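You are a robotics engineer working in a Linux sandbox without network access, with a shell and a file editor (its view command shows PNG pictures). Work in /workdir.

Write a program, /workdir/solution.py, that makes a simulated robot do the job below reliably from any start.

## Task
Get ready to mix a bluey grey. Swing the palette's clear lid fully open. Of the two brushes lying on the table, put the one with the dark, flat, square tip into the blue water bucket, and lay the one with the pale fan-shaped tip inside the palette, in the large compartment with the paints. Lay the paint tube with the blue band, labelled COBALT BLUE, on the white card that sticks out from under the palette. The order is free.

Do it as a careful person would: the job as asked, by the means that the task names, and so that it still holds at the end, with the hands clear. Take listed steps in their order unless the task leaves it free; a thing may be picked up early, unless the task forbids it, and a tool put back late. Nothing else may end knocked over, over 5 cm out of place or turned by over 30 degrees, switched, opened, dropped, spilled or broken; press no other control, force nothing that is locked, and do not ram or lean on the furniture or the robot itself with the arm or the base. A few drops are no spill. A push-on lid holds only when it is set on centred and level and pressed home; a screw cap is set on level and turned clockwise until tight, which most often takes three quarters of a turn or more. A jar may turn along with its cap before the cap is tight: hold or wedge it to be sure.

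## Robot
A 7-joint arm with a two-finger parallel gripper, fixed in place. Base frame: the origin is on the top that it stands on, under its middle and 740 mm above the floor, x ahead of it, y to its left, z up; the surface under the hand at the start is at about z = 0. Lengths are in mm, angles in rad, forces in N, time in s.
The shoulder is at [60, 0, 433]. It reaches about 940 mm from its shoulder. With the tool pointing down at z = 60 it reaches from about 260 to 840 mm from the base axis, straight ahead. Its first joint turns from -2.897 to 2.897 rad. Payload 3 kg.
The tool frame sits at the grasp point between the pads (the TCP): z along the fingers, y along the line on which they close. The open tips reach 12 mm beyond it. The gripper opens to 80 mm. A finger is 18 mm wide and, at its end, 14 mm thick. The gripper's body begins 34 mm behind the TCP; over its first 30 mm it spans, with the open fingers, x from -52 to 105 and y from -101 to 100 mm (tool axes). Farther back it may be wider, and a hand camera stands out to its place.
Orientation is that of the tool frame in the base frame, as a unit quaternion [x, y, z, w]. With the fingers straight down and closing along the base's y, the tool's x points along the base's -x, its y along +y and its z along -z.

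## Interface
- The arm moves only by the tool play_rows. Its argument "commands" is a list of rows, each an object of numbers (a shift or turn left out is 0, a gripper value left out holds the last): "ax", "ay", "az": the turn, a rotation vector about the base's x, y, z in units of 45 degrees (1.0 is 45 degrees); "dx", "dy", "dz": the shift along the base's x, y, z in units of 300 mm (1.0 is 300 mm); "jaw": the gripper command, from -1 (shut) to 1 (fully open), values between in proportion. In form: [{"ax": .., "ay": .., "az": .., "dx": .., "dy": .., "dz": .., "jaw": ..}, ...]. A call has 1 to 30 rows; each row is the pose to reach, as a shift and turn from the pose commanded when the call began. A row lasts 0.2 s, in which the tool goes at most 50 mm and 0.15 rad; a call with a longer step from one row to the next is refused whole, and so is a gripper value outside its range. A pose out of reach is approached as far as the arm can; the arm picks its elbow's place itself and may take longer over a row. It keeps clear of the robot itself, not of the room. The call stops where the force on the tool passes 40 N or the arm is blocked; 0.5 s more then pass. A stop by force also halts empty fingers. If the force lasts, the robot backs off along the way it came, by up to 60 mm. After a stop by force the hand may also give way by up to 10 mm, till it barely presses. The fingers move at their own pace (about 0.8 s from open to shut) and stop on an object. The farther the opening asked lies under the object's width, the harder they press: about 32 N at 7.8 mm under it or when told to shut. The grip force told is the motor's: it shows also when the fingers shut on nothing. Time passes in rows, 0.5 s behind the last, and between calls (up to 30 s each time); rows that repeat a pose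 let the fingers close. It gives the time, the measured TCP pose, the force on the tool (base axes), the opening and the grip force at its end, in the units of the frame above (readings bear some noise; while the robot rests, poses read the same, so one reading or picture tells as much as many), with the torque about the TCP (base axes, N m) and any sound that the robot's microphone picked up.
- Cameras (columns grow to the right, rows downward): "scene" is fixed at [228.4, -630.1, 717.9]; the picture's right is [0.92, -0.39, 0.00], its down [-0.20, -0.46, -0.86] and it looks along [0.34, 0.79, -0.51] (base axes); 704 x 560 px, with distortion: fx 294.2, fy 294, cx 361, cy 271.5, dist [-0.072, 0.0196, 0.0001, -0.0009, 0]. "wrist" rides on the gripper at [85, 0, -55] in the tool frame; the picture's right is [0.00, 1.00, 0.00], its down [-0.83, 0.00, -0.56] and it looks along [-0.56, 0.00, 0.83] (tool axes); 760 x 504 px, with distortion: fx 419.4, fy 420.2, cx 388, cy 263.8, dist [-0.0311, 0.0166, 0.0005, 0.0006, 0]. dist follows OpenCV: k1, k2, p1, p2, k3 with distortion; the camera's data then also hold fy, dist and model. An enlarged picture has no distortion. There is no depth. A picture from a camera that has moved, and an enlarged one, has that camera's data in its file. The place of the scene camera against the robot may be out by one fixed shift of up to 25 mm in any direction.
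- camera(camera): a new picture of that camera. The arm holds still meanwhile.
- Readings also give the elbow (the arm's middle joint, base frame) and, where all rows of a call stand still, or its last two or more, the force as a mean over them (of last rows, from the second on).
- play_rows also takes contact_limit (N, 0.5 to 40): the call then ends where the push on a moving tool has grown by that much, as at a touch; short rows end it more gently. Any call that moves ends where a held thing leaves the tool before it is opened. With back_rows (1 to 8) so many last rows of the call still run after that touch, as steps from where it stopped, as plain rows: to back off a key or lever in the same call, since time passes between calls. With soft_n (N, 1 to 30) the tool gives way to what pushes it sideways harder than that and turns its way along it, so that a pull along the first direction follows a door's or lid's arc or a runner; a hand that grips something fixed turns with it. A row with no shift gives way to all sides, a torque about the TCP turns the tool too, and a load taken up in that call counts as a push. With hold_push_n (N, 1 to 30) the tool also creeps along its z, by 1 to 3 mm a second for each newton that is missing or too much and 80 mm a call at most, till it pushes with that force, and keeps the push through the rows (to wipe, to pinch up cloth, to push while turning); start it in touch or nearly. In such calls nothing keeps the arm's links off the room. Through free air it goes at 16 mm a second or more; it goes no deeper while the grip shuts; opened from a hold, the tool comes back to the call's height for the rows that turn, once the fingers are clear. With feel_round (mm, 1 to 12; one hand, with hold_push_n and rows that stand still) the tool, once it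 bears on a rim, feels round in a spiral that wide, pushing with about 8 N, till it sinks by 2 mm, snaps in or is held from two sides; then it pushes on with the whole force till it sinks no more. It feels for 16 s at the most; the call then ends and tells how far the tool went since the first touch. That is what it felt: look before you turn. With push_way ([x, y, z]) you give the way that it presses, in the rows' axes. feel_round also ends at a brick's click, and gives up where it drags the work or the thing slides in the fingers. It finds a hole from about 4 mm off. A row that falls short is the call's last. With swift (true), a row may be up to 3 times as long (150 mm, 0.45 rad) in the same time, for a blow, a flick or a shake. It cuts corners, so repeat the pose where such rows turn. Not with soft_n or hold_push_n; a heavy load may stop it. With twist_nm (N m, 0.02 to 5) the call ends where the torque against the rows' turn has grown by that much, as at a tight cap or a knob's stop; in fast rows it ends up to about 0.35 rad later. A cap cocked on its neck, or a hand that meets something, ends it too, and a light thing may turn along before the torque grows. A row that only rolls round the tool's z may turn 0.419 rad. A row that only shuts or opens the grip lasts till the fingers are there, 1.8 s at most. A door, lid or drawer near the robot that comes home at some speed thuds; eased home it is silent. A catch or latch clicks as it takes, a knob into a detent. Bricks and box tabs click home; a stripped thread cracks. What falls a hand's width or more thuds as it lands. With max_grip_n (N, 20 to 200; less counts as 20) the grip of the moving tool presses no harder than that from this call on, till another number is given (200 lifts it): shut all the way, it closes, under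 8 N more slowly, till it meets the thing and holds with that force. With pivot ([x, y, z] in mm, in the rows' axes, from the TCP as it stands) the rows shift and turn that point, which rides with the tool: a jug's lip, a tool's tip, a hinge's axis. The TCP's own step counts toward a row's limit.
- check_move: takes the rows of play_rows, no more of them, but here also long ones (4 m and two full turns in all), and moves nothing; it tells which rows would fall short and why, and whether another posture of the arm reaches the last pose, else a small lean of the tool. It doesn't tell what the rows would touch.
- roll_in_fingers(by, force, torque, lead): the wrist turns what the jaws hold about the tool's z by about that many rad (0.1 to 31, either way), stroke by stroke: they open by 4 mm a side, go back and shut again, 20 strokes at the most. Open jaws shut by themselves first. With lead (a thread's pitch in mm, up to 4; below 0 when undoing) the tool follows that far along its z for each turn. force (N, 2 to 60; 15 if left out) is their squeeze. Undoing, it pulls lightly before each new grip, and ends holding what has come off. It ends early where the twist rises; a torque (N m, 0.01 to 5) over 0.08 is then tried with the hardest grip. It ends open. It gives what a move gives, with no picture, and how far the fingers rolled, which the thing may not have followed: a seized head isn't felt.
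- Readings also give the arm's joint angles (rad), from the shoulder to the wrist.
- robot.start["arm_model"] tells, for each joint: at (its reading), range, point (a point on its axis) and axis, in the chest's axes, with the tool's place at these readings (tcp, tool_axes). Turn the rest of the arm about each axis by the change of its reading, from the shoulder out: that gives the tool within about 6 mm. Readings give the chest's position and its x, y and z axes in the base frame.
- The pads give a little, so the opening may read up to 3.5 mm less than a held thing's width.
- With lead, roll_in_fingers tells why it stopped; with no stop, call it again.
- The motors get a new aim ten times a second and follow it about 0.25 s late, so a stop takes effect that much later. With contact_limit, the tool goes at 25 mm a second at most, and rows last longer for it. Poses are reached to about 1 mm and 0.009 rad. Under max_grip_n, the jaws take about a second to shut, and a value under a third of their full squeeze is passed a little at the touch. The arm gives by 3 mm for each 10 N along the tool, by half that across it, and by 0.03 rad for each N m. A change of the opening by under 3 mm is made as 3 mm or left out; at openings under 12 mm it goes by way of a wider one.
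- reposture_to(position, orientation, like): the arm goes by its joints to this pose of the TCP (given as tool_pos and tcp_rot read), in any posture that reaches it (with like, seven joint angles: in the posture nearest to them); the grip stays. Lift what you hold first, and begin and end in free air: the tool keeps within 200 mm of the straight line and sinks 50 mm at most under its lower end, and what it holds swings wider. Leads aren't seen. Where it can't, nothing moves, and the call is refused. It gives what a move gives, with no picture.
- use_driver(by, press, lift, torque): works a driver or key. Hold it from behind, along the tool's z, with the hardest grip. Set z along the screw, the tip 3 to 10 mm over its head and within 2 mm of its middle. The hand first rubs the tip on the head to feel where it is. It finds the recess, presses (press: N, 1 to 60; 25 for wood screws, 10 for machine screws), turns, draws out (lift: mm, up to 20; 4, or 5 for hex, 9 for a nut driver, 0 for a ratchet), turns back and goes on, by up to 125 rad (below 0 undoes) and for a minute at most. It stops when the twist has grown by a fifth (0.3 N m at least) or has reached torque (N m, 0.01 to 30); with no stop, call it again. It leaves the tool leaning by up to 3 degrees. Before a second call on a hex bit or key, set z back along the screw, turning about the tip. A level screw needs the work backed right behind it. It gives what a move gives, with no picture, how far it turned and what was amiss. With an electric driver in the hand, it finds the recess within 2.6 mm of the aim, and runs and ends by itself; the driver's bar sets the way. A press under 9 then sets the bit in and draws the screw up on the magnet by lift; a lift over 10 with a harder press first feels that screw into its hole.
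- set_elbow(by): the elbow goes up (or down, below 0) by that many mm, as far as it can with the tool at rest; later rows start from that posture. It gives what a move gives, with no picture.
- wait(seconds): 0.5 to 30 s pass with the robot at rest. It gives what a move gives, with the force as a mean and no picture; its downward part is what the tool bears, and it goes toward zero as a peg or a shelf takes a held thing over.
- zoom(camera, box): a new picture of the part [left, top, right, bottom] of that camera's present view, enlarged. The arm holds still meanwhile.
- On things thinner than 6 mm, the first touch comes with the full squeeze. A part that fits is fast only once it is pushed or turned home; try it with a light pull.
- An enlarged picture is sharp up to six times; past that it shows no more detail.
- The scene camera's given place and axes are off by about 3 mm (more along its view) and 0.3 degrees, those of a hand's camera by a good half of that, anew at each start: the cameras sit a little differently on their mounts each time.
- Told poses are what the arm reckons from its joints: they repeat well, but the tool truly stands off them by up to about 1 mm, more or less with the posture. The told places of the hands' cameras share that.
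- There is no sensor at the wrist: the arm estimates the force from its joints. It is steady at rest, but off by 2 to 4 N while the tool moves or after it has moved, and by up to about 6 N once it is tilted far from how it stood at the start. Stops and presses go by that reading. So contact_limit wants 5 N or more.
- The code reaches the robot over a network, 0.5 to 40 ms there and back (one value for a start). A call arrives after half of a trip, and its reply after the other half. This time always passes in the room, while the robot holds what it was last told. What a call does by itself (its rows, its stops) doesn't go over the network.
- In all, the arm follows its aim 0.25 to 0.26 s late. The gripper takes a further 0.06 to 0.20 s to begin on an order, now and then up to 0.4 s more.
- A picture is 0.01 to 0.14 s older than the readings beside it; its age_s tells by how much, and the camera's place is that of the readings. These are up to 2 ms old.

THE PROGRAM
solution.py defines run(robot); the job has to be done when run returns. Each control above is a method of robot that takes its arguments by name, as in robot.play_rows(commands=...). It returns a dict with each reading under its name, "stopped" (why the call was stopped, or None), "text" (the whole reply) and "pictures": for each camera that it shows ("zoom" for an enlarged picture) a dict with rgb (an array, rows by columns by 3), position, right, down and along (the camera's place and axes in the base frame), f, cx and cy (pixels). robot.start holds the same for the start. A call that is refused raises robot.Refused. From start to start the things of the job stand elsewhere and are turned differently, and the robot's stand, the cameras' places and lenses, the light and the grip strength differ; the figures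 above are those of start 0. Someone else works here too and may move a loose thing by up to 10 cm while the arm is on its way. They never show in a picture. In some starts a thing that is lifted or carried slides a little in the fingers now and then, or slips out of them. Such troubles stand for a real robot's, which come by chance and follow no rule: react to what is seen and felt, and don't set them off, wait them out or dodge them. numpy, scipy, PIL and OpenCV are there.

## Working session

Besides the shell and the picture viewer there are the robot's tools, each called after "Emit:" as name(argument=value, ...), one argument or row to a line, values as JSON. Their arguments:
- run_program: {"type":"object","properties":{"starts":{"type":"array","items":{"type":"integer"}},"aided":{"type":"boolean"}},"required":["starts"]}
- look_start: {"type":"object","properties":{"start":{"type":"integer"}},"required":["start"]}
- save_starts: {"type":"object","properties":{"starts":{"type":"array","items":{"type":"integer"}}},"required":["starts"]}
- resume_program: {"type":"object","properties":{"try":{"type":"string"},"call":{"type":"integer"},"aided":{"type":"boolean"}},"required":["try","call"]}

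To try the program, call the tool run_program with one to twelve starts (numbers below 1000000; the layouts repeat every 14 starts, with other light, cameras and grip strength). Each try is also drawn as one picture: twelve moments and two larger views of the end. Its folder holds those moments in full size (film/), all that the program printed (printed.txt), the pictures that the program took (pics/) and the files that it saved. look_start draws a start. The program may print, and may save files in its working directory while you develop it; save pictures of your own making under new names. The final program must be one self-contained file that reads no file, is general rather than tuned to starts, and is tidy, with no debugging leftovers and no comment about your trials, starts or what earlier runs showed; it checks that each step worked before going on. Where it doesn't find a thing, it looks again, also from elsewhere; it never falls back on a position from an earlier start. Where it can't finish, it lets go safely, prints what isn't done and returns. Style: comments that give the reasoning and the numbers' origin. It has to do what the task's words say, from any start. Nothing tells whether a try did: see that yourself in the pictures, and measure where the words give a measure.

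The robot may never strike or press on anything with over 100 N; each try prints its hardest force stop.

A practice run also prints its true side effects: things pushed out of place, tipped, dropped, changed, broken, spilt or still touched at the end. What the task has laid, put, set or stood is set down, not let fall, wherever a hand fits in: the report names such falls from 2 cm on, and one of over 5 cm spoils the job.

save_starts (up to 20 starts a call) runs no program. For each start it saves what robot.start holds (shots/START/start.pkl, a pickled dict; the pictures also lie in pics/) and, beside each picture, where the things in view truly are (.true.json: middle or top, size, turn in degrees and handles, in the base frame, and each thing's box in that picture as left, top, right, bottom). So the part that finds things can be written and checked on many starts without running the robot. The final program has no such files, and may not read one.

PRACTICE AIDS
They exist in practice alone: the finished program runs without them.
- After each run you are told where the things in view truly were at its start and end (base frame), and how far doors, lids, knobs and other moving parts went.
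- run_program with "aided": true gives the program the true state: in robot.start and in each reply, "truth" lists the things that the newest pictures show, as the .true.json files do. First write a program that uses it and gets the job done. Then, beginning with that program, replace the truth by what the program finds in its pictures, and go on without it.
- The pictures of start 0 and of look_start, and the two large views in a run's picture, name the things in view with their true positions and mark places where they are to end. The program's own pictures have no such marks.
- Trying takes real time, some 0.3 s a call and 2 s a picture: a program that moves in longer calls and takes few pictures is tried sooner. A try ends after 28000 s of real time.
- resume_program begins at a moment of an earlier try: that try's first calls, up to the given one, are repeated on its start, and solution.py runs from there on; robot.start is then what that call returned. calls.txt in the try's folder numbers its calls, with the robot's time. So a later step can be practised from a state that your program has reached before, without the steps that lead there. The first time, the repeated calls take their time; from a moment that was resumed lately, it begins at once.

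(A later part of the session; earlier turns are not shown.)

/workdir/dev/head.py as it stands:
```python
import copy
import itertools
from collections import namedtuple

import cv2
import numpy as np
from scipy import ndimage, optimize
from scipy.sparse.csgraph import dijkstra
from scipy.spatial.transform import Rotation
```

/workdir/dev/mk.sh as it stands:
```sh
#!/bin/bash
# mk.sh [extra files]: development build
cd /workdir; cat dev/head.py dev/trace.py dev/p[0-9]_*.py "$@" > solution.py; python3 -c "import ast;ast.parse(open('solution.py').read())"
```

```bash
cd /workdir/dev; cat p6_find.py p7_survey.py
```

```text
# --------------------------------------------------------------------------------------
# What the things look like, and how each is found in pictures.
# --------------------------------------------------------------------------------------

# Heaps of paint in the tray: x, y, radius, colour, weight (below 0: darker than around it).
PAINTS = [(-54, 27, 22, BLUE, 1), (-44, 58, 20, BLUE, 1), (-62, -69, 15, LIGHT, 0.1),
          (65, -50, 15, GOLD, 1), (65, -5, 16, GOLD, 1), (70, 34, 17, GREEN, 0.7),
          (77, 70, 15, GREEN, 0.7), (-62, -30, 19, LIGHT, -0.7), (32, 60, 21, LIGHT, -0.7),
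          (-15, -112, 14, LIGHT, 0.7), (42, -98, 14, LIGHT, 0.7), (8, -60, 31, TINT, 0.7)]
TRAY_EDGES = (
    [spot for x, y, *heap in PAINTS for spot in ring((x, y, 161), *heap)]
    + edge((-105, -140, TRAY_RIM_Z), (-105, 140, TRAY_RIM_Z), (-1, 0, 0), LIGHT, count=12, depth=8)
    + edge((-95, TRAY_Y, TRAY_RIM_Z), (95, TRAY_Y, TRAY_RIM_Z), (0, 1, 0), LIGHT, count=12, depth=4)
    + edge((102, -140, TRAY_RIM_Z), (102, 140, TRAY_RIM_Z), (-1, 0, 0), LIGHT, count=12, depth=4)
    + edge((-90, -151, TRAY_RIM_Z), (90, -151, TRAY_RIM_Z), (0, 1, 0), LIGHT, count=12, depth=4))
CARD_EDGES = (
    edge((-110, CARD_Y[0], CARD_Z), (122, CARD_Y[0], CARD_Z), (0, -1, 0), LIGHT, count=20, depth=9)
    + edge((CARD_X[1], -222, CARD_Z), (CARD_X[1], 150, CARD_Z), (1, 0, 0), LIGHT, count=24)
    + edge((-115, -222, CARD_Z), (-115, -180, CARD_Z), (-1, 0, 0), LIGHT, count=5))
TRAY, CARD, PALETTE = Outline(TRAY_EDGES), Outline(CARD_EDGES), Outline(TRAY_EDGES + CARD_EDGES)


# The bucket is blue below and smeared dark green above; x of its frame faces the camera.
BUCKET = Outline(
    ring((0, 0, BUCKET_HEIGHT - 4), BUCKET_RIM, GREEN, count=36, depth=12)
    + ring((0, 0, BUCKET_HEIGHT - 4), BUCKET_RIM, LIGHT, -0.3, count=36, depth=12)
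    + [spot for spot in ring((0, 0, 6), BUCKET_FOOT, BLUE, count=24) if spot[0] > 20]
    + [spot for side in (1, -1) for spot in edge(
        (0, side * 80, 20), (0, side * 92, 100), (0, side, 0), BLUE, count=5)], round_about=2)
BUCKET_MATCH = 0.21      # half of its edges are hidden from any side, so it reaches 0.25 to 0.45

# The tube lies on its cap and its crimp, so its axis sinks by 1 in 7 towards the crimp.
BAND_EDGES = (flanks((-10, 13.5, 1), (10, 14, -1), BLUE, 1.5, count=4)
              + edge((-11, -8, 13), (-11, 8, 13), (-1, 0, 0), BLUE, 1.5, depth=11)
              + edge((11, -8, 11), (11, 8, 11), (1, 0, 0), BLUE, 1.5, depth=11))
BAND = Outline(BAND_EDGES, round_about=0)
TUBE = Outline(BAND_EDGES + flanks((14, 14.5, -2), (70, 18.5, -10), LIGHT, count=8)
               + flanks((-36, 9, 4), (-26, 9, 4), LIGHT, count=2)
               + edge((72, -15, -10), (72, 15, -10), (1, 0, 0), LIGHT, depth=4)
               + edge((TUBE_CAP, -4, 5), (TUBE_CAP, 4, 5), (-1, 0, 0), LIGHT, count=2, depth=8),
               round_about=0)


def handle_edges(belly):
    """A crimson handle that swells to this radius, and its joint with the brass ferrule."""
    return (flanks((2, 2, 0), (55, 0.84 * belly, 0), CRIMSON, count=6)
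            + flanks((55, 0.84 * belly, 0), (105, belly, 0), CRIMSON, count=6)
            + flanks((105, belly, 0), (HANDLE - 2, 0.9 * belly, 0), CRIMSON, count=5)
            + edge((0, -1, 0), (0, 1, 0), (-1, 0, 0), CRIMSON, 2, count=2)
            + edge((HANDLE, -3, 2), (HANDLE, 3, 2), (1, 0, 0), CRIMSON, 2, count=2)
            + edge((HANDLE, -3, 2), (HANDLE, 3, 2), (-1, 0, 0), GOLD, 2, count=2))


FAN = Outline(handle_edges(4.1) + flanks((148, 3.4, 0), (FERRULE, 4.6, 0), GOLD)
              + flanks((179, 6, 0), (189, 17, 0), GOLD, count=3)
              + flanks((193, 16, 0), (199, 2, 0), GOLD, count=3), round_about=0)
FLAT = Outline(handle_edges(4.9) + flanks((150, 3.8, 0), (FERRULE - 2, 8.8, 0), GOLD, count=5)
               + edge((FERRULE, -8, 0), (FERRULE, 8, 0), (1, 0, 0), GOLD, count=6, depth=12)
               + flanks((181, 9, 0), (BRUSH - 2, 9, 0), LIGHT, -0.4), round_about=0)

NOTHING = (None, 0.0, 0.0)       # no frame, no match, nothing in view


def level(shift, turn):
    """The freedom of a thing that lies on a level top."""
    return (shift, shift, 0, 0, 0, turn)


def find_palette(picture, outline=PALETTE):
    """The tray's frame and its match. Any blue or orange patch may be a heap of its paint."""
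    guesses = []
    for colour, heap in ((BLUE, (-50, 42, 161)), (GOLD, (65, -5, 161))):
        middles = [patch.mean(axis=0) for patch in picture.patches(colour, 0.5, 8)[:40]]
        guesses += list(turned_about(picture.nearby(middles, heap[2]), heap, 48))
    results = outline.search([picture], guesses, level(15, 0.08), (14, 10, 7, 5, 3, 2))
    return results[0] if results else NOTHING


def find_bucket(picture):
    """The bucket's frame and its match; it is tried all over the table, every 25 mm."""
    steps = np.arange(-SURROUNDINGS, SURROUNDINGS, 25)
    places = np.stack(np.meshgrid(steps, steps, 0), axis=-1).reshape(-1, 3)
    places = places[picture.shows(picture.project(places[None] + 120 * UP))[0] > 0]
    results = BUCKET.search([picture], turned_about(places, (0, 0, 0), 1), level(15, 0),
                            (18, 12, 8, 6, 4), tries=3)
    return results[0] if results else NOTHING


def tube_guesses(picture, top):
    """Any blue patch may be the band of the tube, lying on a top of this height."""
    middles = [patch.mean(axis=0) for patch in picture.patches(BLUE, 0.5, 8)[:40]]
    return turned_about(picture.nearby(middles, top + TUBE_AXIS_Z), (0, 0, 0), 24)


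def streaks(picture):
    """The two end pixels of each long crimson patch."""
    found = []
    for patch in picture.patches(CRIMSON, 0.15, 12)[:60]:
        middle = patch.mean(axis=0)
        _, sizes, axes = np.linalg.svd(patch - middle, full_matrices=False)
        along = (patch - middle) @ axes[0]
        if sizes[0] > 3 * sizes[1] and np.ptp(along) > 10:
            found.append(middle + np.outer((along.min(), along.max()), axes[0]))
    return found[:25]


def brushes_through(point, direction):
    """The brushes, either way round, whose handles run through a point in this direction."""
    frames = []
    for x in (unit(direction), -unit(direction)):
        frame = aimed(point, UP - x * x[2], x)
        frames += [shifted(frame, -along * x) for along in np.arange(8, HANDLE, 10)]
    return frames


def brush_guesses(picture, top):
    """Any crimson streak may be part of a brush that lies on a top of this height."""
    pairs = [picture.nearby(ends, top + BRUSH_AXIS_Z) for ends in streaks(picture)]
    return [frame for pair in pairs if len(pair) == 2
            for frame in brushes_through(pair.mean(axis=0), pair[1] - pair[0])]


def paleness(picture, frame):
    """How much of a brush's tip is tan (the fan) rather than dark; None if it isn't in view."""
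    tip = apply(frame, [[(x, y, 0) for x in (185, 189, 193) for y in (-6, -3, 0, 3, 6)]])
    pixels = picture.project(tip)
    seen = picture.shows(pixels) > 0
    return picture.read(GOLD, pixels)[seen].mean() if seen.mean() > 0.5 else None


def brush_guesses_between(first, second):
    """Brushes at any height and slope, from two pictures.

    A streak and its camera span a plane, and the two pictures' planes cut in the brush.
    """
    guesses = []
    for near in [first.rays(ends) for ends in streaks(first)[:8]]:
        for far in [second.rays(ends) for ends in streaks(second)[:8]]:
            normal = np.cross(*far)
            ranges = normal @ (second.origin - first.origin) / (near @ normal)
            ends = first.origin + ranges[:, None] * near
            if ranges.min() > 0 and 15 < np.linalg.norm(ends[1] - ends[0]) < BRUSH:
                guesses += brushes_through(ends.mean(axis=0), ends[1] - ends[0])
    return guesses


def fit_brushes(pictures, guesses, freedom):
    """(outline, frame, match) of each brush at the guesses; its tip tells which one it is."""
    results = [(match, frame) for outline in (FAN, FLAT) for frame, match, in_view
               in outline.search(pictures, guesses, freedom, (6, 4, 3, 2, 1.5, 1.5, 1), tries=6)
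               if in_view > 0.6]
    brushes, taken = [], []
    for match, frame in sorted(results, key=lambda result: -result[0]):
        # One handle may have been fitted both ways round and as both kinds.
        middle = apply(frame, (HANDLE / 2, 0, 0))
        if any(abs(frame[:3, 0] @ other[:3, 0]) > 0.95
               and np.all(np.abs(apply(np.linalg.inv(other), middle) - (HANDLE / 2, 0, 0))
                          < (HANDLE, 12, 40)) for other in taken):
            continue
        taken.append(frame)
        tips = [tip for tip in (paleness(picture, frame) for picture in pictures) if tip is not None]
        if tips:
            brushes.append((FAN if np.mean(tips) > 0.35 else FLAT, frame, match))
    return brushes


# --------------------------------------------------------------------------------------
# Looking for things.
# --------------------------------------------------------------------------------------

class Thing:
    """One of the three things that are to be moved."""

    def __init__(self, name, outline, body, axis_z, opening, squeeze, widths):
        self.name, self.outline = name, outline
        self.body = np.array(body, float)      # balls (x, y, z, radius) in its own frame
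        self.axis_z = axis_z                   # the height of its axis when it lies
        self.opening, self.squeeze = opening, squeeze      # of the fingers that take it
        self.widths = widths                   # the least and greatest opening when it is held
        self.frame = None                      # where it was last seen or felt

    def middle(self, frame):
        return apply(frame, self.body[:, :3].mean(axis=0))

    def balls(self, frame):
        return np.c_[apply(frame, self.body[:, :3]), self.body[:, 3]]


def brush_thing(name, outline, tip_radius):
    body = [(x, 0, 0, 3) for x in np.linspace(3, 170, 10)]
    body += [(190, y, 0, 3) for y in (3 - tip_radius, tip_radius - 3)] + [(197, 0, 0, 3)]
    return Thing(name, outline, body, BRUSH_AXIS_Z, opening=30, squeeze=200, widths=(2.5, 13))


def tube_thing():
    # A tube of paint is soft, so it gets the lightest grip that the hand has.
    body = [(x, 0, 0, 11) for x in (-28, -8, 12, 32)] + [(52, 0, -2, 9)]
    body += [(70, y, -6, 5) for y in (-14, 14)]
    return Thing("paint tube", TUBE, body, TUBE_AXIS_Z, opening=46, squeeze=20, widths=(15, 36))


# Directions from which the hand's camera may look: from above, or leaning by up to 50 degrees.
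SIDES = np.array([UP] + [UP * np.cos(lean) + heading(turn) * np.sin(lean)
                         for lean in rad([20, 35, 50]) for turn in rad(np.arange(0, 360, 45))])
CLOSE, FAR = 320.0, 480.0      # camera ranges: a brush is 10 and 7 pixels thick from there


class Survey:
    """Keeps track of where everything is, and moves the hand's camera to find out."""

    def __init__(self, arm):
        self.arm, self.planner, self.room = arm, arm.planner, arm.planner.room
        self.first = [arm.masked(arm.robot.start["pictures"][name]) for name in ("wrist", "scene")]
        camera = pose(self.first[0].origin)
        camera[:3, :3] = self.first[0].axes.T
        self.mount = np.linalg.inv(arm.tool) @ camera
        self.card = self.tray = self.bucket = None
        self.lid_angle = 0.0

    def look_at(self, point, distance=CLOSE, sides=SIDES, best_side=UP):
        """A picture of a point by the hand's camera, from the handiest of these sides."""
        arm = self.arm
        sides = sides[~self.room.hides(point + distance * sides, point)]
        # The point is put 7 degrees above the picture's middle, away from the fingers.
        to_tool = pose(turn=(rad(-7), 0, 0)) @ np.linalg.inv(self.mount)
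        views = [[aimed(point + distance * side, -side, heading(spin)) @ to_tool]
                 for side in sides for spin in rad(np.arange(0, 360, 45))]
        index, postures, cost = self.planner.follow(views, 0, arm.posture, arm.carried(), berth=35)
        if len(index):
            side = sides[index // 8]
            centres, radii = arm.kinematics.shape(postures[:, 0], np.zeros((0, 4)))
            along = np.clip(np.einsum("nbi,ni->nb", centres - point, side), 0, distance - 50)
            aside = np.linalg.norm(centres - point - along[..., None] * side[:, None], axis=2)
            cost += 3 * ((aside - radii).min(axis=1) < 30)          # the arm is in the way
            cost += 1.5 * np.arccos(np.clip(side @ best_side, -1, 1))
            cost += 0.3 * np.linalg.norm(postures[:, 0] - arm.posture, axis=1)
            arm.travel(postures[np.argmin(cost), 0])
            return arm.picture("wrist")
        raise Setback("the camera can't get there")

    def views(self, points, distance):
        """Pictures of those of the points that the camera can get to."""
        for point in points:
            try:
                yield self.look_at(np.array(point, float), distance)
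            except Setback:
                continue

    # ---- The palette and the bucket ----

    def look_round(self):
        """The first pictures, then ones from all round. As long as the room is unknown, the hand
        stays high and near the robot's own axis, where nothing else can stand."""
        yield from self.first
        for turn in rad([0, -50, 50, -100, 100]):
            try:
                self.arm.travel(np.array([turn, -0.6, 0, 1.9, 0, 1.5, -0.8]))
            except Setback:
                continue
            yield self.arm.picture("wrist")
            yield self.arm.picture("scene")

    def set_palette(self):
        self.room.set_furniture(self.card)
        self.room.set_palette(self.tray, [self.lid_angle])

    def set_bucket(self, frame):
        self.bucket = frame
        self.room.set_bucket(frame[:3, 3])

    def find_furniture(self):
        """Finds the palette and the bucket roughly, which tells where the arm may go."""
        for picture in self.look_round():
            frame, match, _ = find_palette(picture)
            if match > 0.3:       # other things reach 0.15, a palette in full view 0.4 to 0.75
                self.card = self.tray = frame
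                self.set_palette()
                break
        else:
            raise Setback("the palette was not found")
        frame, match, _ = max(map(find_bucket, self.first), key=lambda result: result[1])
        if match > BUCKET_MATCH:
            self.set_bucket(frame)

    def refit_palette(self, picture):
        """Fits the tray and the card anew where a close picture shows enough of them."""
        seen = False
        frame, match, in_view = TRAY.fit([picture], self.tray, level(6, 0.02), (7, 5, 4, 3, 2, 1.5))
        if in_view > 0.5 and match < 0.35 * in_view:       # it may have been moved
            frame, match, in_view = find_palette(picture, TRAY)
        if in_view > 0.5 and match > 0.35 * in_view:
            self.tray, seen = frame, True
        log('tray', round(match, 2), round(in_view, 2), off('palette', frame))  #DEV
        frame, match, in_view = CARD.fit([picture], self.card, level(6, 0.02), (7, 5, 4, 3, 2, 1.5))
        if in_view > 0.85 and match > 0.6:
            self.card = frame
        log('card', round(match, 2), round(in_view, 2), off('palette', frame))  #DEV
        self.set_palette()
        return seen

    def examine_palette(self):
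        """Looks at the palette from the front: where it is, and how far its lid is open."""
        front = self.tray[:3, 0]
        for best_side in (front + 1.5 * UP, front + self.tray[:3, 1] + UP, UP):
            picture = self.look_at(apply(self.tray, (0, -30, 215)), 420, best_side=unit(best_side))
            if self.refit_palette(picture):
                return picture
        raise Setback("the palette can't be made out")

    def examine_bucket(self):
        def pictures():
            if self.bucket is not None:
                yield from self.views([self.bucket[:3, 3] + 150 * UP], FAR)
            yield from self.views(self.table_points(self.card[:3, 3]), FAR)

        for picture in pictures():
            frame, match, in_view = find_bucket(picture)
            log('bucket', round(match, 2), round(in_view, 2), off('bucket', frame))  #DEV
            if match > BUCKET_MATCH and in_view > 0.8:
                return self.set_bucket(frame)
        raise Setback("the bucket was not found")

    # ---- The brushes and the tube ----

    def table_points(self, near):
        """Points all over the table, a picture's width apart, the nearest to this one first."""
        points = apply(self.card, [(x, y, 0) for x in (-180, 100, 370) for y in (-420, -100, 280)])
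        points = points[self.room.distance(points, {"chest", "easel", "pedestal"}) > 0]
        return points[np.argsort(np.linalg.norm(points - near, axis=1))]

    def is_free(self, thing, frame):
        """Whether a thing can be there at all, and isn't one of the palette's own brushes."""
        middle = thing.middle(frame)
        x, y, z = apply(np.linalg.inv(self.tray), middle)
        own = abs(x) < TRAY_X and DIVIDER_Y < y < TRAY_Y and z > CARD_Z
        return not own and self.room.distance(middle, self.room.solids.keys() - {"lid"}) > -8

    def glimpse(self, thing, picture):
        """Frames that the thing seems to have in one picture, if it lies on one of the tops."""
        results = []
        for top, solid in ((0, "table"), (CARD_Z + 8, "chest"), (PLATE[2][1], "plate")):
            guesses = (tube_guesses if thing.outline is TUBE else brush_guesses)(picture, top)
            guesses = np.reshape(guesses, (-1, 4, 4))
            middles = guesses[:, :3, 3] + guesses[:, :3, 0] * thing.body[:, 0].mean()
            guesses = guesses[self.room.distance(middles, {solid}) < 40]
            if thing.outline is TUBE:
                found = [result[:2] for result in TUBE.search(
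                    [picture], guesses, level(6, 0.15), (7, 5, 3, 2, 1.5))]
            else:
                found = [(frame, match) for outline, frame, match
                         in fit_brushes([picture], guesses, (6, 3, 0, 0, 0, 0.05))
                         if outline is thing.outline]
            results += [(match, frame) for frame, match in found
                        if match > 0.35 and self.is_free(thing, frame)
                        and not self.room.hides(picture.origin, thing.middle(frame) + 10 * UP)]
        return [frame for _, frame in sorted(results, key=lambda result: -result[0])]

    def examine(self, thing, rough):
        """The thing's frame from two close pictures of where it seems to be, or None.

        The pictures are taken from either side of its axis, so that they also tell its
        height and slope: a thing that was dropped may lie on or lean against anything.
        """
        middle, across = thing.middle(rough), unit(np.cross(UP, rough[:3, 0]))
        first = self.look_at(middle)
        apart = np.abs((SIDES - unit(first.origin - middle)) @ across) > 0.3
        pictures = [first, self.look_at(middle, sides=SIDES[apart])]
        if thing.outline is TUBE:
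            guesses = [rough] + [guess for top in (0, rough[2, 3] - TUBE_AXIS_Z)
                                 for guess in tube_guesses(first, top)]
            found = [result[:2] for result in TUBE.search(
                pictures, guesses, (5, 5, 6, 0, 0.1, 0.12), (7, 5, 4, 3, 2, 1.5, 1.5))
                if BAND.match(pictures, result[0], 2)[0] > 0.6]
        else:
            guesses = [rough, *brush_guesses(first, 0), *brush_guesses_between(*pictures)]
            found = [(frame, match) for outline, frame, match
                     in fit_brushes(pictures, guesses, (6, 3, 5, 0, 0.05, 0.04))
                     if outline is thing.outline]
        for frame, match in found:
            if match > 0.4 and self.is_free(thing, frame):
                frame = aimed(frame[:3, 3], UP - frame[:3, 0] * frame[2, 0], frame[:3, 0])
                log('found', thing.name, round(match, 2), off(thing.name, frame))  #DEV
                if np.abs(thing.balls(frame)[:, 2] - thing.body[:, 2] - thing.axis_z).max() < 9:
                    # It lies on the table, whose height is known better than it can be seen.
                    flat = aimed(thing.middle(frame) * (1, 1, 0), UP, frame[:3, 0])
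                    frame = flat @ pose((-thing.body[:, 0].mean(), 0, thing.axis_z))
                self.last_close = first
                return frame
        log('not found', thing.name, [round(m, 2) for _, m in found], off(thing.name, rough))  #DEV
        return None

    def leads(self, thing):
        """Rough frames for a thing: the last one known, then what more and more pictures show."""
        if thing.frame is not None:
            yield thing.frame
            near = thing.middle(thing.frame)
            pictures = self.views([near], FAR)
        else:
            near, pictures = self.arm.tool[:3, 3], self.first
        for picture in itertools.chain(pictures, map(self.arm.picture, ["scene"]),
                                       self.views(self.table_points(near), FAR),
                                       self.views([apply(self.card, (0, -30, CARD_Z))], FAR)):
            yield from self.glimpse(thing, picture)[:2]

    def find(self, thing):
        """Sets the thing's frame; gives whether it was found."""
        tried = []
        for rough in self.leads(thing):
            if all(np.linalg.norm(thing.middle(rough) - other) > 25 for other in tried):
                tried.append(thing.middle(rough))
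                try:
                    frame = self.examine(thing, rough)
                except Setback:
                    continue
                if frame is not None:
                    thing.frame = frame
                    return True
        return False
```

```bash
cd /workdir/dev; cat p8_handling.py
```

```text
# --------------------------------------------------------------------------------------
# Picking things up and setting them down.
# --------------------------------------------------------------------------------------

Grasp = namedtuple("Grasp", "tool cost")               # the tool's pose in the thing's frame
Plan = namedtuple("Plan", "cost index track posture")  # posture: for the track's first pose

TOUCH = 7.0       # N; the force reading wanders by up to 4.5 N while the arm moves
HOVER = 4.0       # mm; a track ends this far short of a top, and the rest is done by feel


def leaning(tilt, side):
    """The tool pointing down and tilted towards x, with its camera towards side * x."""
    return aimed((0, 0, 0), (np.sin(tilt), 0, -np.cos(tilt)), (side, 0, 0))


def brush_grasp(at, degrees, side, cost):
    """Pads across the handle, with their lowest edge at this x and 1 mm over the table."""
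    tool = leaning(rad(degrees), side)
    lowest = apply(tool, (-side * np.sign(degrees) * FINGER_HALF, 0, TIP))
    return Grasp(shifted(tool, (at, 0, 1 - BRUSH_AXIS_Z) - lowest), cost)


# The fan brush is to stay level, so it is best taken where it balances, 112 mm from its end,
# and with the camera over its bristles, which show how it lies in the fingers.
FAN_GRASPS = [brush_grasp(at, tilt, side, abs(at - 112) / 50 + abs(tilt) / 25 + 0.5 * (side < 0))
              for at in (112, 90, 132, 60, 160, 25) for tilt in (0, 20, -20, 35, -35, 48, -48)
              for side in (1, -1)]
# The flat brush is to hang into a bucket that is narrower than the hand, so it is best taken by
# its end and with the tool leaning along it. The other grasps serve to lay it somewhere handier.
FLAT_GRASPS = [brush_grasp(at, tilt, side, (at - 20) / 25 + cost) for at in (20, 40, 65)
               for tilt, side, cost in ((28, -1, 0), (35, 1, 0.3), (20, -1, 0.4), (20, 1, 0.7),
                                        (46, 1, 0.7), (0, -1, 1.2), (0, 1, 1.2))]
# The tube is taken just behind its band, where it is still round and near its balance.
TUBE_GRASPS = [Grasp(shifted(leaning(rad(tilt), side), (at, 0, 3 + abs(tilt) / 12)),
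                     abs(at - 6) / 25 + abs(tilt) / 25)
               for at in (6, 16, 26, -6) for tilt in (0, 15, -15, 28, -28, 42, -42)
               for side in (1, -1)]


class Handling:
    def __init__(self, arm, survey, things):
        self.arm, self.survey, self.things = arm, survey, things
        self.planner, self.room = arm.planner, arm.planner.room
        self.held, self.hold = None, None      # the thing in the hand, and its pose in the tool

    def plans(self, tracks, costs, carried, key=-1, **options):
        """The best plan for each track that can be followed, the cheapest first."""
        index, postures, cost = self.planner.follow(tracks, key, self.arm.posture, carried, **options)
        cost = cost + np.array(costs)[index]
        cost += 0.15 * np.linalg.norm(postures[:, 0] - self.arm.posture, axis=1)
        best = {}
        for n in np.argsort(cost):
            best.setdefault(index[n], Plan(cost[n], index[n], tracks[index[n]], postures[n, 0]))
        return list(best.values())

    def openness(self, points):
        """How far points on the table are from whatever the hand's body could meet over them."""
        x, y, _ = np.moveaxis(apply(np.linalg.inv(self.survey.card), points), -1, 0)
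        walls = self.room.distance(points * (1, 1, 0) + 90 * UP, self.room.standing())
        return np.minimum(walls, 2 * np.minimum(TABLE_FRONT - x, TABLE_END - y))

    def risk(self, tools):
        """A thing is best carried low and over the open table, where a fall does no harm."""
        points = tools[:, :3, 3]
        return 3 * ramp(-self.openness(points), -130, 0) + points[:, 2] / 200

    # ---- Picking up ----

    def pick_plans(self, thing, frame, grasps):
        """Plans to take a thing that lies at frame. It is lifted straight up or, if something
        overhangs it, is first drawn out along its own length; the hand comes the same way."""
        tracks, costs, owners = [], [], []
        for out in (0, 70, -70, 140, -140):
            draw = out * unit(frame[:3, 0] * (1, 1, 0))
            steps = [draw + 110 * UP, draw + 55 * UP, draw + 10 * UP, draw / 2 + 7 * UP, HOVER * UP]
            balls = thing.balls(frame)
            swept = balls[:, :3] + np.linspace(steps[:-1], steps[1:], 4)[..., None, :]
            if np.min(self.room.distance(swept) - balls[:, 3]) < -3:
                continue
            for number, grasp in enumerate(grasps):
                tracks.append([shifted(frame @ grasp.tool, step) for step in steps])
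                costs.append(grasp.cost + abs(out) / 70 + self.in_the_way(thing, frame @ grasp.tool))
                owners.append(number)
            if out == 0:
                break
        return [plan._replace(index=owners[plan.index])
                for plan in self.plans(tracks, costs, hand_balls(thing.opening))]

    def in_the_way(self, thing, tool):
        """A cost for small things that lie where the open fingers would come down."""
        spots = apply(tool, [(x, side * (thing.opening / 2 + y), TIP)
                             for x in (-9, 0, 9) for y in (2, 9, 16) for side in (1, -1)])
        picture = self.survey.last_close
        pixels = picture.project(spots[None])
        seen = picture.shows(pixels) > 0
        # White things are more than twice as light as the table.
        pale = picture.read(LIGHT, pixels) > np.median(picture.maps[LIGHT][::8, ::8]) + 1.2
        other = picture.read(CRIMSON, pixels) + picture.read(BLUE, pixels) > 0.6
        return 3.0 * np.any(seen & (pale | other))

    def touch_down(self, tool, depth):
        """Lowers the tool to depth mm under this pose, or till it touches something.
        Gives how far over the pose it has ended."""
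        self.arm.glide([shifted(tool, -depth * UP)], step=3, contact_limit=TOUCH)
        return self.arm.tool[2, 3] - tool[2, 3]

    def pick(self, thing, grasp, plan):
        arm, tool = self.arm, thing.frame @ grasp.tool
        arm.set_opening(thing.opening)
        arm.travel(plan.posture)
        arm.glide(plan.track[:2])
        if arm.glide(plan.track[2:], step=5, contact_limit=TOUCH + 3):
            raise Setback("the fingers met something on the way down")
        # A brush is so thin that the fingertips must be within a millimetre of the table, which
        # is closer than the arm knows its own height. So they feel for it, then rise off it.
        thin = thing.outline is not TUBE
        over = self.touch_down(tool, 3.5 * thin)
        if over > 3:
            raise Setback("the fingers came down on something")
        if thin:
            arm.glide([shifted(tool, (over + 1) * UP)], step=3)
        self.confirm(thing, arm.picture("wrist"))
        arm.set_opening(0, max_grip_n=thing.squeeze)
        if arm.reading["grip_force"] < 8:
            arm.set_opening(0)
        log('shut', thing.name, round(over, 1), arm.width, arm.reading['grip_force'])  #DEV
        if not thing.widths[0] < arm.width < thing.widths[1]:
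            raise Setback("the fingers did not get hold of it")
        self.held, arm.least_width = thing, thing.widths[0]
        self.set_hold(np.linalg.inv(grasp.tool))
        arm.glide(plan.track[:1:-1], step=6)
        arm.glide(plan.track[1::-1], step=20)
        self.check_hold()

    def confirm(self, thing, picture):
        """Makes sure that the thing has not been moved while the hand came down."""
        frame, match, in_view = thing.outline.fit([picture], thing.frame, (3, 2, 0, 0, 0, 0.015),
                                                  (4, 3, 2, 1.5))
        log('confirm', round(match, 2), round(in_view, 2), (thing.middle(frame) - thing.middle(thing.frame)).round(), off(thing.name, thing.frame))  #DEV
        if match < 0.25 * in_view:
            raise Setback("it is no longer between the fingers")

    def set_hold(self, hold):
        self.hold, self.arm.load = hold, self.held.balls(hold)

    def check_hold(self):
        """Looks how a held brush lies between the pads. Gives whether it has shifted."""
        thing, arm = self.held, self.arm
        picture = arm.picture("wrist")
        if thing.outline is TUBE:       # short and blunt: the top that it is set on levels it
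            return False
        pads, spreads = pose((0, 0, TIP - 3)), (4, 3, 2, 1.5, 1, 1)
        _, same, _ = thing.outline.fit([picture], arm.tool @ self.hold, (2, 1, 1, 0, 0.01, 0.01),
                                       spreads)
        guesses = [arm.tool @ pads @ pose(turn=(0, swing, 0)) @ np.linalg.inv(pads) @ self.hold
                   @ pose((slide, 0, 0))
                   for swing in rad(np.arange(-80, 81, 4)) for slide in range(-24, 25, 8)]
        for frame, match, _ in thing.outline.search([picture], guesses, (4, 1, 2, 0, 0.03, 0.01),
                                                    spreads, tries=2)[:1]:
            hold = np.linalg.inv(arm.tool) @ frame
            shift = np.abs(thing.balls(hold) - thing.balls(self.hold)).max()
            log('hold', round(same, 2), round(match, 2), round(shift), 'kept', off(thing.name, arm.tool @ self.hold), 'seen', off(thing.name, frame))  #DEV
            if match > same + 0.08 and shift > 10:
                # The pads keep it in their own plane, whatever the picture's errors say.
                self.set_hold(aimed(hold[:3, 3] * (1, 0, 1), hold[:3, 2] * (1, 0, 1),
                                    hold[:3, 0] * (1, 0, 1)))
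                return True
        return False

    # ---- Setting down ----

    def lay_plans(self, thing, hold, frames, costs):
        """Plans to lower a thing, held like this, onto one of the frames."""
        tracks = [[shifted(frame @ np.linalg.inv(hold), height * UP) for height in (100, 45, HOVER)]
                  for frame in frames]
        carried = np.vstack([hand_balls(thing.widths[1] - 3), thing.balls(hold)])
        return self.plans(tracks, costs, carried, berth=0.5)

    def put(self, planning, goal_moved=lambda: False):
        """Carries the held thing to the place that planning(hold) finds, and lets go there."""
        arm, thing = self.arm, self.held
        for last_try in (False, False, False, True):
            plans = planning(self.hold)
            if not plans:
                raise Setback("there is no way to set it down there")
            arm.travel(plans[0].posture, self.risk)
            if last_try or not (self.check_hold() | goal_moved()):
                break
        track = plans[0].track
        stopped = arm.glide(track[:-1], step=12, contact_limit=TOUCH + 5)
        rest = shifted(track[-1], -HOVER * UP)
        # An end that hangs low touches first; a firmer push then levels the thing in the pads.
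        for limit in () if stopped else (TOUCH, TOUCH + 5):
            if arm.tool[2, 3] - rest[2, 3] > 5:
                arm.glide([rest], step=5, contact_limit=limit)
        log('lowered', round(arm.tool[2, 3] - rest[2, 3], 1), off(thing.name, arm.tool @ self.hold))  #DEV
        if arm.tool[2, 3] - rest[2, 3] > 15:
            arm.glide(track[:1])
            raise Setback("something is in the way where it should go")
        self.let_go()
        arm.glide(track[-2::-1], step=15)

    def let_go(self):
        """Opens only a little, as there may be walls beside the fingers."""
        arm, thing = self.arm, self.held
        thing.frame = arm.tool @ self.hold
        self.held = arm.load = None
        arm.set_opening(arm.width + (7 if thing.outline is TUBE else 14))
        arm.wait(0.7)

    def free_frames(self, thing):
        """Ways for a thing to lie on the open table, away from walls and from the other things."""
        frames = turned_about(apply(self.survey.card, [(x, y, thing.axis_z) for x in (280, 390)
                                                       for y in (-300, -150, 0, 150)]),
                              thing.body[:, :3].mean(axis=0) * (1, 0, 0), 12)
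        points = np.array([thing.balls(frame)[:, :3] for frame in frames])
        room = self.openness(points).min(axis=1)
        for other in self.things:
            if other is not thing and other.frame is not None:
                apart = points[:, :, None] - other.balls(other.frame)[:, :3]
                room = np.minimum(room, np.linalg.norm(apart, axis=3).min(axis=(1, 2)))
        return frames[room > 60]

    def put_aside(self):
        """Lays the held thing on the open table, as near as can be."""
        frames = self.free_frames(self.held)
        costs = np.linalg.norm(frames[:, :3, 3] - self.arm.tool[:3, 3], axis=1) / 200
        self.put(lambda hold: self.lay_plans(self.held, hold, frames, costs))

    def shift_to_handy_place(self, thing, grasps, wanted):
        """Takes the thing as best it can, and lays it where a wanted grasp becomes possible."""
        frames = self.free_frames(thing)
        tracks = [[shifted(frame @ grasp.tool, height * UP) for height in (110, HOVER)]
                  for frame in frames for grasp in wanted]
        costs = np.full(len(frames), np.inf)
        for plan in self.plans(tracks, [grasp.cost for grasp in wanted] * len(frames),
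                               hand_balls(thing.opening), berth=2.5)[::-1]:
            costs[plan.index // len(wanted)] = plan.cost
        costs += np.linalg.norm(frames[:, :3, 3] - thing.frame[:3, 3], axis=1) / 300
        frames, costs = frames[costs < np.inf], costs[costs < np.inf]
        for plan in self.pick_plans(thing, thing.frame, grasps)[:6]:
            grasp = grasps[plan.index]
            if self.lay_plans(thing, np.linalg.inv(grasp.tool), frames, costs):
                self.pick(thing, grasp, plan)
                self.put(lambda hold: self.lay_plans(thing, hold, frames, costs))
                return True
        return False

    # ---- Getting at a thing that lies close to a wall ----

    def drag_clear(self, thing):
        """The hand is 200 mm wide along its jaws, but thin across them. So the shut fingers can
        go behind a thing that lies along a wall, or at least on top of it, and draw it out."""
        arm, balls = self.arm, thing.balls(thing.frame)
        tracks, costs = [], []
        for part, turn in itertools.product((0.5, 0.3, 0.7, 0.1), (90, -90, 60, -60, 120, -120)):
            *point, radius = balls[int(part * (len(balls) - 2))]
            way = heading(bearing(thing.frame[:3, 0]) + rad(turn))
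            gain = np.diff(np.minimum(self.openness(point + np.outer((0, 70), way)), 150))[0]
            swept = balls[:, :3] + np.linspace(0, 70, 5)[1:, None, None] * way + 5 * UP
            if gain < 15 or np.min(self.room.distance(swept, self.room.standing())) < 0:
                continue
            for degrees, side, on_top in itertools.product((0, 20, 35, 48), (1, -1), (False, True)):
                tilt = rad(degrees)
                tool = pose(turn=UP * bearing(-way)) @ leaning(tilt, side)
                # Where the fingertips' front edge goes: the leaning fingers overhang it.
                edge_at = (point - 2 * way + radius * UP if on_top else
                           point - (radius + 6 + 2 * radius * np.tan(tilt)) * way
                           + (2.5 - thing.axis_z) * UP)
                tool[:3, 3] = edge_at - apply(tool, (-side * FINGER_HALF, 0, TIP))
                back = -tool[:3, 2]
                tracks.append([shifted(tool, step) for step in (
                    70 * back + 40 * UP, 35 * back, 3 * UP, 70 * way + 3 * UP, 70 * way + 80 * UP)])
                costs.append(3 * abs(part - 0.5) + abs(abs(turn) - 90) / 40 + degrees / 40
                             + 3 * on_top - gain / 30)
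        plans = self.plans(tracks, costs, hand_balls(0), key=2)
        if not plans:
            raise Setback("the hand can't get at it")
        track = plans[0].track
        arm.set_opening(0)
        arm.travel(plans[0].posture)
        arm.glide(track[:2])
        over = self.touch_down(shifted(track[2], -3 * UP), 1)
        log('drag', round(plans[0].cost, 2), track[2][:3, 3].round(), track[2][:3, 2].round(2), round(over, 1))  #DEV
        if over < 10:
            arm.glide([shifted(track[3], (min(over, 0.5) - 3) * UP)], step=6, contact_limit=TOUCH + 5)
            thing.frame = shifted(thing.frame, 0.8 * (arm.tool - track[2])[:3, 3] * (1, 1, 0))
            arm.glide(track[4:])

    def back_off(self):
        """After a setback: opens the empty fingers, and rises or backs out of any tight place."""
        arm = self.arm
        if arm.load is None:
            if self.held is not None:       # it has fallen, most likely straight down
                self.held.frame = arm.tool @ self.hold
                self.held.frame = aimed(self.held.frame[:3, 3] * (1, 1, 0) + self.held.axis_z * UP,
                                        UP, self.held.frame[:3, 0])
                self.held = None
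            elif arm.width > 1:
                arm.set_opening(max(arm.width, min(arm.width + 10, 44)))
        if self.planner.clearance(arm.posture, arm.carried())[0] < 25:
            ways = [UP, -arm.tool[:3, 2], *(unit(side + (0, 0, 0.2)) for side in SIDES[-8:])]
            tracks = [[shifted(arm.tool, length * way) for length in (20, 45, 70)] for way in ways]
            postures = np.tile(arm.posture, (3 * len(ways), 1))
            postures, arrived = arm.kinematics.solve(np.reshape(tracks, (-1, 4, 4)), postures)
            gaps = np.where(arrived, self.planner.clearance(postures, arm.carried()), -1000)
            merit = np.minimum(gaps, 30).reshape(-1, 3).sum(axis=1) + 10 * np.array(ways)[:, 2]
            arm.glide(tracks[np.argmax(merit)], step=10, contact_limit=15)
```

```bash
cd /workdir/dev; cat p9_job.py; cat off.py
```

```text
# --------------------------------------------------------------------------------------
# The job.
# --------------------------------------------------------------------------------------

TRIES = 8         # for each part of the job; a drag or a change of grasp takes up one too


class Job:
    def __init__(self, robot):
        self.arm = Arm(robot)
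        self.survey = Survey(self.arm)
        self.tube = tube_thing()
        self.fan, self.flat = brush_thing("fan brush", FAN, 18), brush_thing("flat brush", FLAT, 9)
        self.handling = Handling(self.arm, self.survey, [self.tube, self.fan, self.flat])
        self.room = self.arm.planner.room
        self.dipped = False         # whether the flat brush has been let go in the bucket
        self.shifted = set()        # the things that have been laid somewhere handier

    # Each of the following steps looks first. It gives True if it finds its part done;
    # otherwise it does what it can, and is called again to see what came of that.

    def prepare(self):
        if self.survey.card is None:
            self.survey.find_furniture()
        self.survey.examine_palette()
        return True

    # ---- The lid ----

    def lid_track(self, yaw, slide):
        """The shut fingers go under the tab, lift it, and push the lid's inner face over."""
        tray = self.survey.tray
        # They point 15 degrees down, so that the hand clears the card, with the camera up.
        tool = tray @ pose(turn=-UP * yaw) @ leaning(rad(-75), -1)
        tool[:3, 3] = 0
        corner = -14 * np.sign(np.round(tool[:3, 1] @ tray[:3, 0], 3))     # the leading one
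        hook = apply(tool, (FINGER_HALF, corner, TIP))
        # The lid's angle, and the fingertips' upper edge from and over the hinge. They slip
        # from the tab to the inner face as it rises. Past 85 degrees it goes on by itself.
        stations = [(0, 275, 17), (0, 224, 17), (3, 224, 22), (12, 224, 24), (24, 218, 27),
                    (36, 208, 29.5), (48, 203, 29.5), (60, 200, 29.5), (70, 200, 29.5),
                    (80, 200, 29.5), (88, 200, 29.5)]
        track = [shifted(tool, apply(lid_frame(tray, rad(angle)), (
            out, -10 * np.sign(yaw) + slide * ramp(angle, 24, 74), over)) - hook)
            for angle, out, over in stations]
        return track + [shifted(track[-1], 70 * tray[:3, 0])]

    def open_lid(self):
        arm, survey = self.arm, self.survey
        if survey.lid_angle > 0:
            survey.examine_palette()
            return True
        ways = [(yaw, slide) for yaw in (0, 15, -15, 30, -30, 40) for slide in (0, -60, 60)]
        plans = self.handling.plans([self.lid_track(rad(yaw), slide) for yaw, slide in ways],
                                    [abs(yaw) / 40 + abs(slide) / 200 for yaw, slide in ways],
                                    hand_balls(0), key=1, ignore=("lid", "tray"))
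        if not plans:
            raise Setback("the lid's tab is out of reach")
        track = plans[0].track
        log('lid', ways[plans[0].index], round(plans[0].cost, 2))  #DEV
        arm.set_opening(0)
        arm.travel(plans[0].posture)
        arm.glide(track[:1])
        if arm.glide(track[1:2], step=5, contact_limit=TOUCH + 1):
            arm.glide(track[:1], step=10)
            raise Setback("the fingers did not get under the tab")
        arm.glide(track[2:3], step=2)          # slowly, lest a catch makes the lid jump
        arm.glide(track[3:9], step=14)
        arm.glide(track[9:11], step=5)         # slowly, so that it tips over without a swing
        arm.wait(1)
        arm.glide(track[11:])
        survey.lid_angle = LID_OPEN
        survey.set_palette()
        return False

    # ---- Bringing a thing to its place ----

    def bring(self, thing, grasps, planning, good_enough, goal_moved):
        """Takes a thing with the grasp that best suits both ends of its way, and sets it down.

        planning(hold) gives the plans for setting it down. Where none is good enough, the
        thing is first laid somewhere handier, or dragged out to where it can be taken.
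        """
        handling, best = self.handling, None
        for pick in handling.pick_plans(thing, thing.frame, grasps)[:8]:
            if best is not None and pick.cost > best[0] - 1:
                break
            for place in planning(np.linalg.inv(grasps[pick.index].tool))[:1]:
                if best is None or pick.cost + place.cost < best[0]:
                    best = pick.cost + place.cost, pick, place
        log('bring', thing.name, best and (best[1].index, round(best[1].cost, 2), round(best[2].cost, 2)))  #DEV
        if best is None or (best[0] > good_enough and thing.name not in self.shifted):
            self.shifted.add(thing.name)
            wanted = [grasp for grasp in sorted(grasps, key=lambda grasp: grasp.cost)[:4]
                      if planning(np.linalg.inv(grasp.tool))]
            if not wanted and best is None:
                raise Setback("its place is out of reach")
            any_grasps = TUBE_GRASPS if thing is self.tube else FAN_GRASPS
            if wanted and handling.shift_to_handy_place(thing, any_grasps, wanted):
                return False
            if best is None:
                handling.drag_clear(thing)
                return False
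        handling.pick(thing, grasps[best[1].index], best[1])
        handling.put(planning, goal_moved)
        return True

    def palette_moved(self):
        before = self.survey.tray
        self.survey.refit_palette(self.arm.picture("wrist"))
        if np.abs(self.survey.tray - before).max() > 6:
            return True
        self.survey.tray = before       # the same within the camera's errors
        self.survey.set_palette()
        return False

    def locate(self, thing):
        if not self.survey.find(thing):
            raise Lost("it was not found")

    # ---- The tube ----

    def tube_plans(self, hold):
        # The free strip of the card is 70 mm wide. The tube goes 43 mm from the tray, which
        # leaves the opened fingers 3 mm, and its crimp 8 mm to the card's edge.
        card, tray = self.survey.card, self.survey.tray
        frames, costs = [], []
        for y, cost in ((CARD_Y[0] + 27, 0), (CARD_Y[0] + 22, 1), (CARD_Y[1] - 27, 2)):
            for x, turn in itertools.product((10, 40, -20), (0, np.pi)):
                frames.append(card @ pose((x, y, CARD_Z + TUBE_AXIS_Z + 1), UP * turn)
                              @ pose((-20, 0, 0)))
                costs.append(cost + abs(x - 10) / 100)
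        return self.handling.lay_plans(self.tube, hold, frames, costs)

    def lay_tube(self):
        self.locate(self.tube)
        x, y, z = apply(np.linalg.inv(self.survey.card), self.tube.middle(self.tube.frame))
        beside = np.abs(apply(np.linalg.inv(self.survey.tray), self.tube.frame[:3, 3]))
        if (CARD_X[0] + 30 < x < CARD_X[1] - 30 and CARD_Y[0] + 10 < y < CARD_Y[1] - 10
                and abs(z - CARD_Z - TUBE_AXIS_Z) < 14
                and (beside[0] > TRAY_X + 8 or beside[1] > TRAY_Y + 8)):
            return True
        self.bring(self.tube, TUBE_GRASPS, self.tube_plans, 8, self.palette_moved)
        return False

    # ---- The fan brush ----

    def fan_plans(self, hold):
        # The large compartment is 260 mm long but only as wide as the brush is long.
        middle = (DIVIDER_Y - TRAY_Y) / 2
        ways = list(itertools.product((10, 40), (0, 25, -25), (90, -90)))
        frames = [self.survey.tray @ pose((x, middle, PAINT_Z + 3), UP * rad(turn + skew))
                  @ pose((-BRUSH / 2, 0, 0)) for x, skew, turn in ways
                  if x == 10 or skew == 0]
        costs = [x / 100 + abs(skew) / 50 for x, skew, _ in ways if x == 10 or skew == 0]
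        return self.handling.lay_plans(self.fan, hold, frames, costs)

    def lay_fan(self):
        if self.survey.lid_angle < LID_OPEN:
            raise Lost("the lid is not open")
        self.locate(self.fan)
        x, y, z = apply(np.linalg.inv(self.survey.tray) @ self.fan.frame,
                        [(0, 0, 0), (BRUSH, 0, 0)]).T
        if np.all((np.abs(x) < TRAY_X) & (y > -TRAY_Y) & (y < DIVIDER_Y)
                  & (z > CARD_Z - 8) & (z < TRAY_RIM_Z)):
            return True
        self.bring(self.fan, FAN_GRASPS, self.fan_plans, 8, self.palette_moved)
        return False

    # ---- The flat brush ----

    def flat_plans(self, hold):
        """The hand is wider than the bucket's mouth, so only part of it dips in. Of many random
        poses of the brush, those are kept in which it all fits, with the tip near the bottom."""
        random, count = np.random.default_rng(0), 12000
        gap = 8 + 100 * random.random(count) ** 2
        lean, turn, roll, around = (random.random((4, count)).T * (0.8, 7, 7, 7)).T
        brushes = np.tile(np.eye(4), (count, 1, 1))
        brushes[:, :3, :3] = Rotation.from_euler("ZYX", np.c_[turn, np.pi / 2 - lean, roll]).as_matrix()
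        off_centre = 65 * np.sqrt(random.random(count))
        tips = np.c_[off_centre * np.cos(around), off_centre * np.sin(around), BUCKET_FLOOR_Z + gap]
        brushes[:, :3, 3] = self.survey.bucket[:3, 3] + tips - BRUSH * brushes[:, :3, 0]
        tools = brushes @ np.linalg.inv(hold)
        # The brush may lie a few degrees off in the pads, so its tip needs more room.
        brush = self.flat.balls(hold)
        brush[:, 3] += self.flat.body[:, 0] / 25
        carried = np.vstack([hand_balls(20), brush])
        stretch = np.linalg.norm(tools[:, :3, 3] - 210 * tools[:, :3, 2]
                                 - self.arm.kinematics.shoulder, axis=1)
        costs = gap / 12 + np.maximum(0, stretch - 680) / 60
        chosen = np.nonzero(stretch < 800)[0]
        points = carried[:, :3] @ tools[chosen, :3, :3].transpose(0, 2, 1) + tools[chosen, None, :3, 3]
        gaps = self.room.distance(points, {"bucket", "chest", "easel"}) - carried[:, 3]
        chosen = chosen[gaps.min(axis=1) > 8]
        chosen = chosen[np.argsort(costs[chosen])]
        for batch in (chosen[:100], chosen[100::4][:150]):
            tracks = [[shifted(tools[n], part * (BUCKET_HEIGHT + 30 - tips[n, 2]) * UP)
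                       for part in (1, 0.75, 0.5, 0.3, 0.12, 0)] for n in batch]
            plans = self.handling.plans(tracks, costs[batch], carried, ignore=("table",), berth=7)
            if plans:
                log('   dip gap', round(gap[batch[plans[0].index]]), 'lean', round(np.degrees(lean[batch[plans[0].index]])), round(plans[0].cost, 2))  #DEV
                return plans
        return []

    def bucket_moved(self):
        before = self.survey.bucket
        picture = self.arm.picture("wrist")
        _, match, in_view = BUCKET.fit([picture], before, level(4, 0), (8, 6, 4))
        log('bucket again', round(match, 2), round(in_view, 2))  #DEV
        return False

    def dip_flat(self):
        if self.dipped:
            return True
        self.survey.examine_bucket()
        self.locate(self.flat)
        self.dipped = self.bring(self.flat, FLAT_GRASPS, self.flat_plans, 9, self.bucket_moved)
        return False

    # ---- All of it ----

    def attempt(self, step):
        """Repeats a step till it finds its part done. Gives None then, else what went wrong."""
        trouble = "it did not stay"
        for _ in range(TRIES):
            try:
                if step():
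                    return None
            except Lost as error:
                log('LOST', step.__name__, error)  #DEV
                return str(error)
            except Setback as error:
                log('SETBACK', step.__name__, error)  #DEV
                trouble = str(error)
                self.recover()
        return trouble

    def recover(self):
        """Gets the hand clear and empty."""
        for _ in range(3):
            try:
                self.handling.back_off()
                if self.handling.held is not None:
                    self.handling.put_aside()
                return
            except Setback:
                continue


def run(robot):
    job = Job(robot)
    trace(job.arm, robot.start)  #DEV
    trouble = job.attempt(job.prepare)
    if trouble:
        print("Nothing is done:", trouble)
        return
    for step, part in ((job.open_lid, "opening the lid"),
                       (job.lay_tube, "laying the tube on the card"),
                       (job.lay_fan, "laying the fan brush in the palette"),
                       (job.dip_flat, "putting the flat brush into the bucket")):
        trouble = job.attempt(step)
        if trouble:
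            print(f"Not done: {part}, as {trouble}.")
import sys,os,glob,json,pickle,time
sys.path.insert(0,'/workdir/dev')
os.chdir('/workdir/tmp')
for f in ['head','trace','p0_things','p1_geometry','p2_model','p3_room','p4_arm','p5_picture','p6_find','p7_survey','p8_handling','p9_job']:
    if os.path.exists(f'/workdir/dev/{f}.py'): exec(compile(open(f'/workdir/dev/{f}.py').read(),f,'exec'))
os.chdir('/workdir')
import vis
from PIL import Image
np.set_printoptions(suppress=True,precision=2,linewidth=170)
def start(i): return pickle.load(open(f'/workdir/shots/{i}/start.pkl','rb'))
def truth(i):
    seen={}
    for j in (i%14,i%14+14,i%14+28):
      for cam in ['scene','wrist']:
        for t in json.load(open(f'/workdir/shots/{j}/pics/000_{cam}.true.json'))['things']:
            if t['name']=='palette' and 'top' not in t: continue
            if t['name']=='paint tube' and t['yaw'] not in (-135,-180,-90,180): continue
            seen.setdefault(t['name'],t)
    return seen
def tframe(t):
    n=t['name']
    if n=='palette': return pose([*(t.get('top') or t['centre'])[:2],0],UP*rad(t['yaw']-.3))
    if n=='water bucket': return pose([*t['centre'][:2],0])
    if n=='paint tube': a=rad(t['yaw']+90); return pose(np.array(t['centre'])-23*heading(a)+4*UP,UP*a)
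    a=rad(t['yaw']); return pose(np.array(t['centre'])-100*heading(a),UP*a)
def err(F,T,mid=(0,0,0)):
    D=np.linalg.inv(T)@F; return np.r_[apply(D,mid)-mid,np.degrees(bearing(D[:3,0]))].round(1)
def draw(shot,pic,outline,frame,im=None,col=(255,255,0)):
    im=shot['rgb'].copy() if im is None else im
    R=outline._facing(frame[None],pic.origin)[0]
    for p in pic.project(outline.points@R.T+frame[:3,3]): cv2.circle(im,(int(p[0]*4),int(p[1]*4)),5,col,-1,cv2.LINE_AA,2)
    return im
def sheet(ims,cols,scale,out='tmp/m.png'):
    ims=[cv2.resize(i,None,fx=scale,fy=scale,interpolation=cv2.INTER_AREA if scale<1 else cv2.INTER_CUBIC) for i in ims]; H=max(i.shape[0] for i in ims); W=max(i.shape[1] for i in ims)
    o=np.zeros((H*((len(ims)+cols-1)//cols),W*cols,3),np.uint8)
    for k,i in enumerate(ims): o[k//cols*H:k//cols*H+i.shape[0],k%cols*W:k%cols*W+i.shape[1]]=i
    Image.fromarray(o).save(out)
```

```bash
cd /workdir; dev/mk.sh; ls runs | tail -5
```

```text
012_start17
012_start20
012_start22
012_start23
013_start17
```

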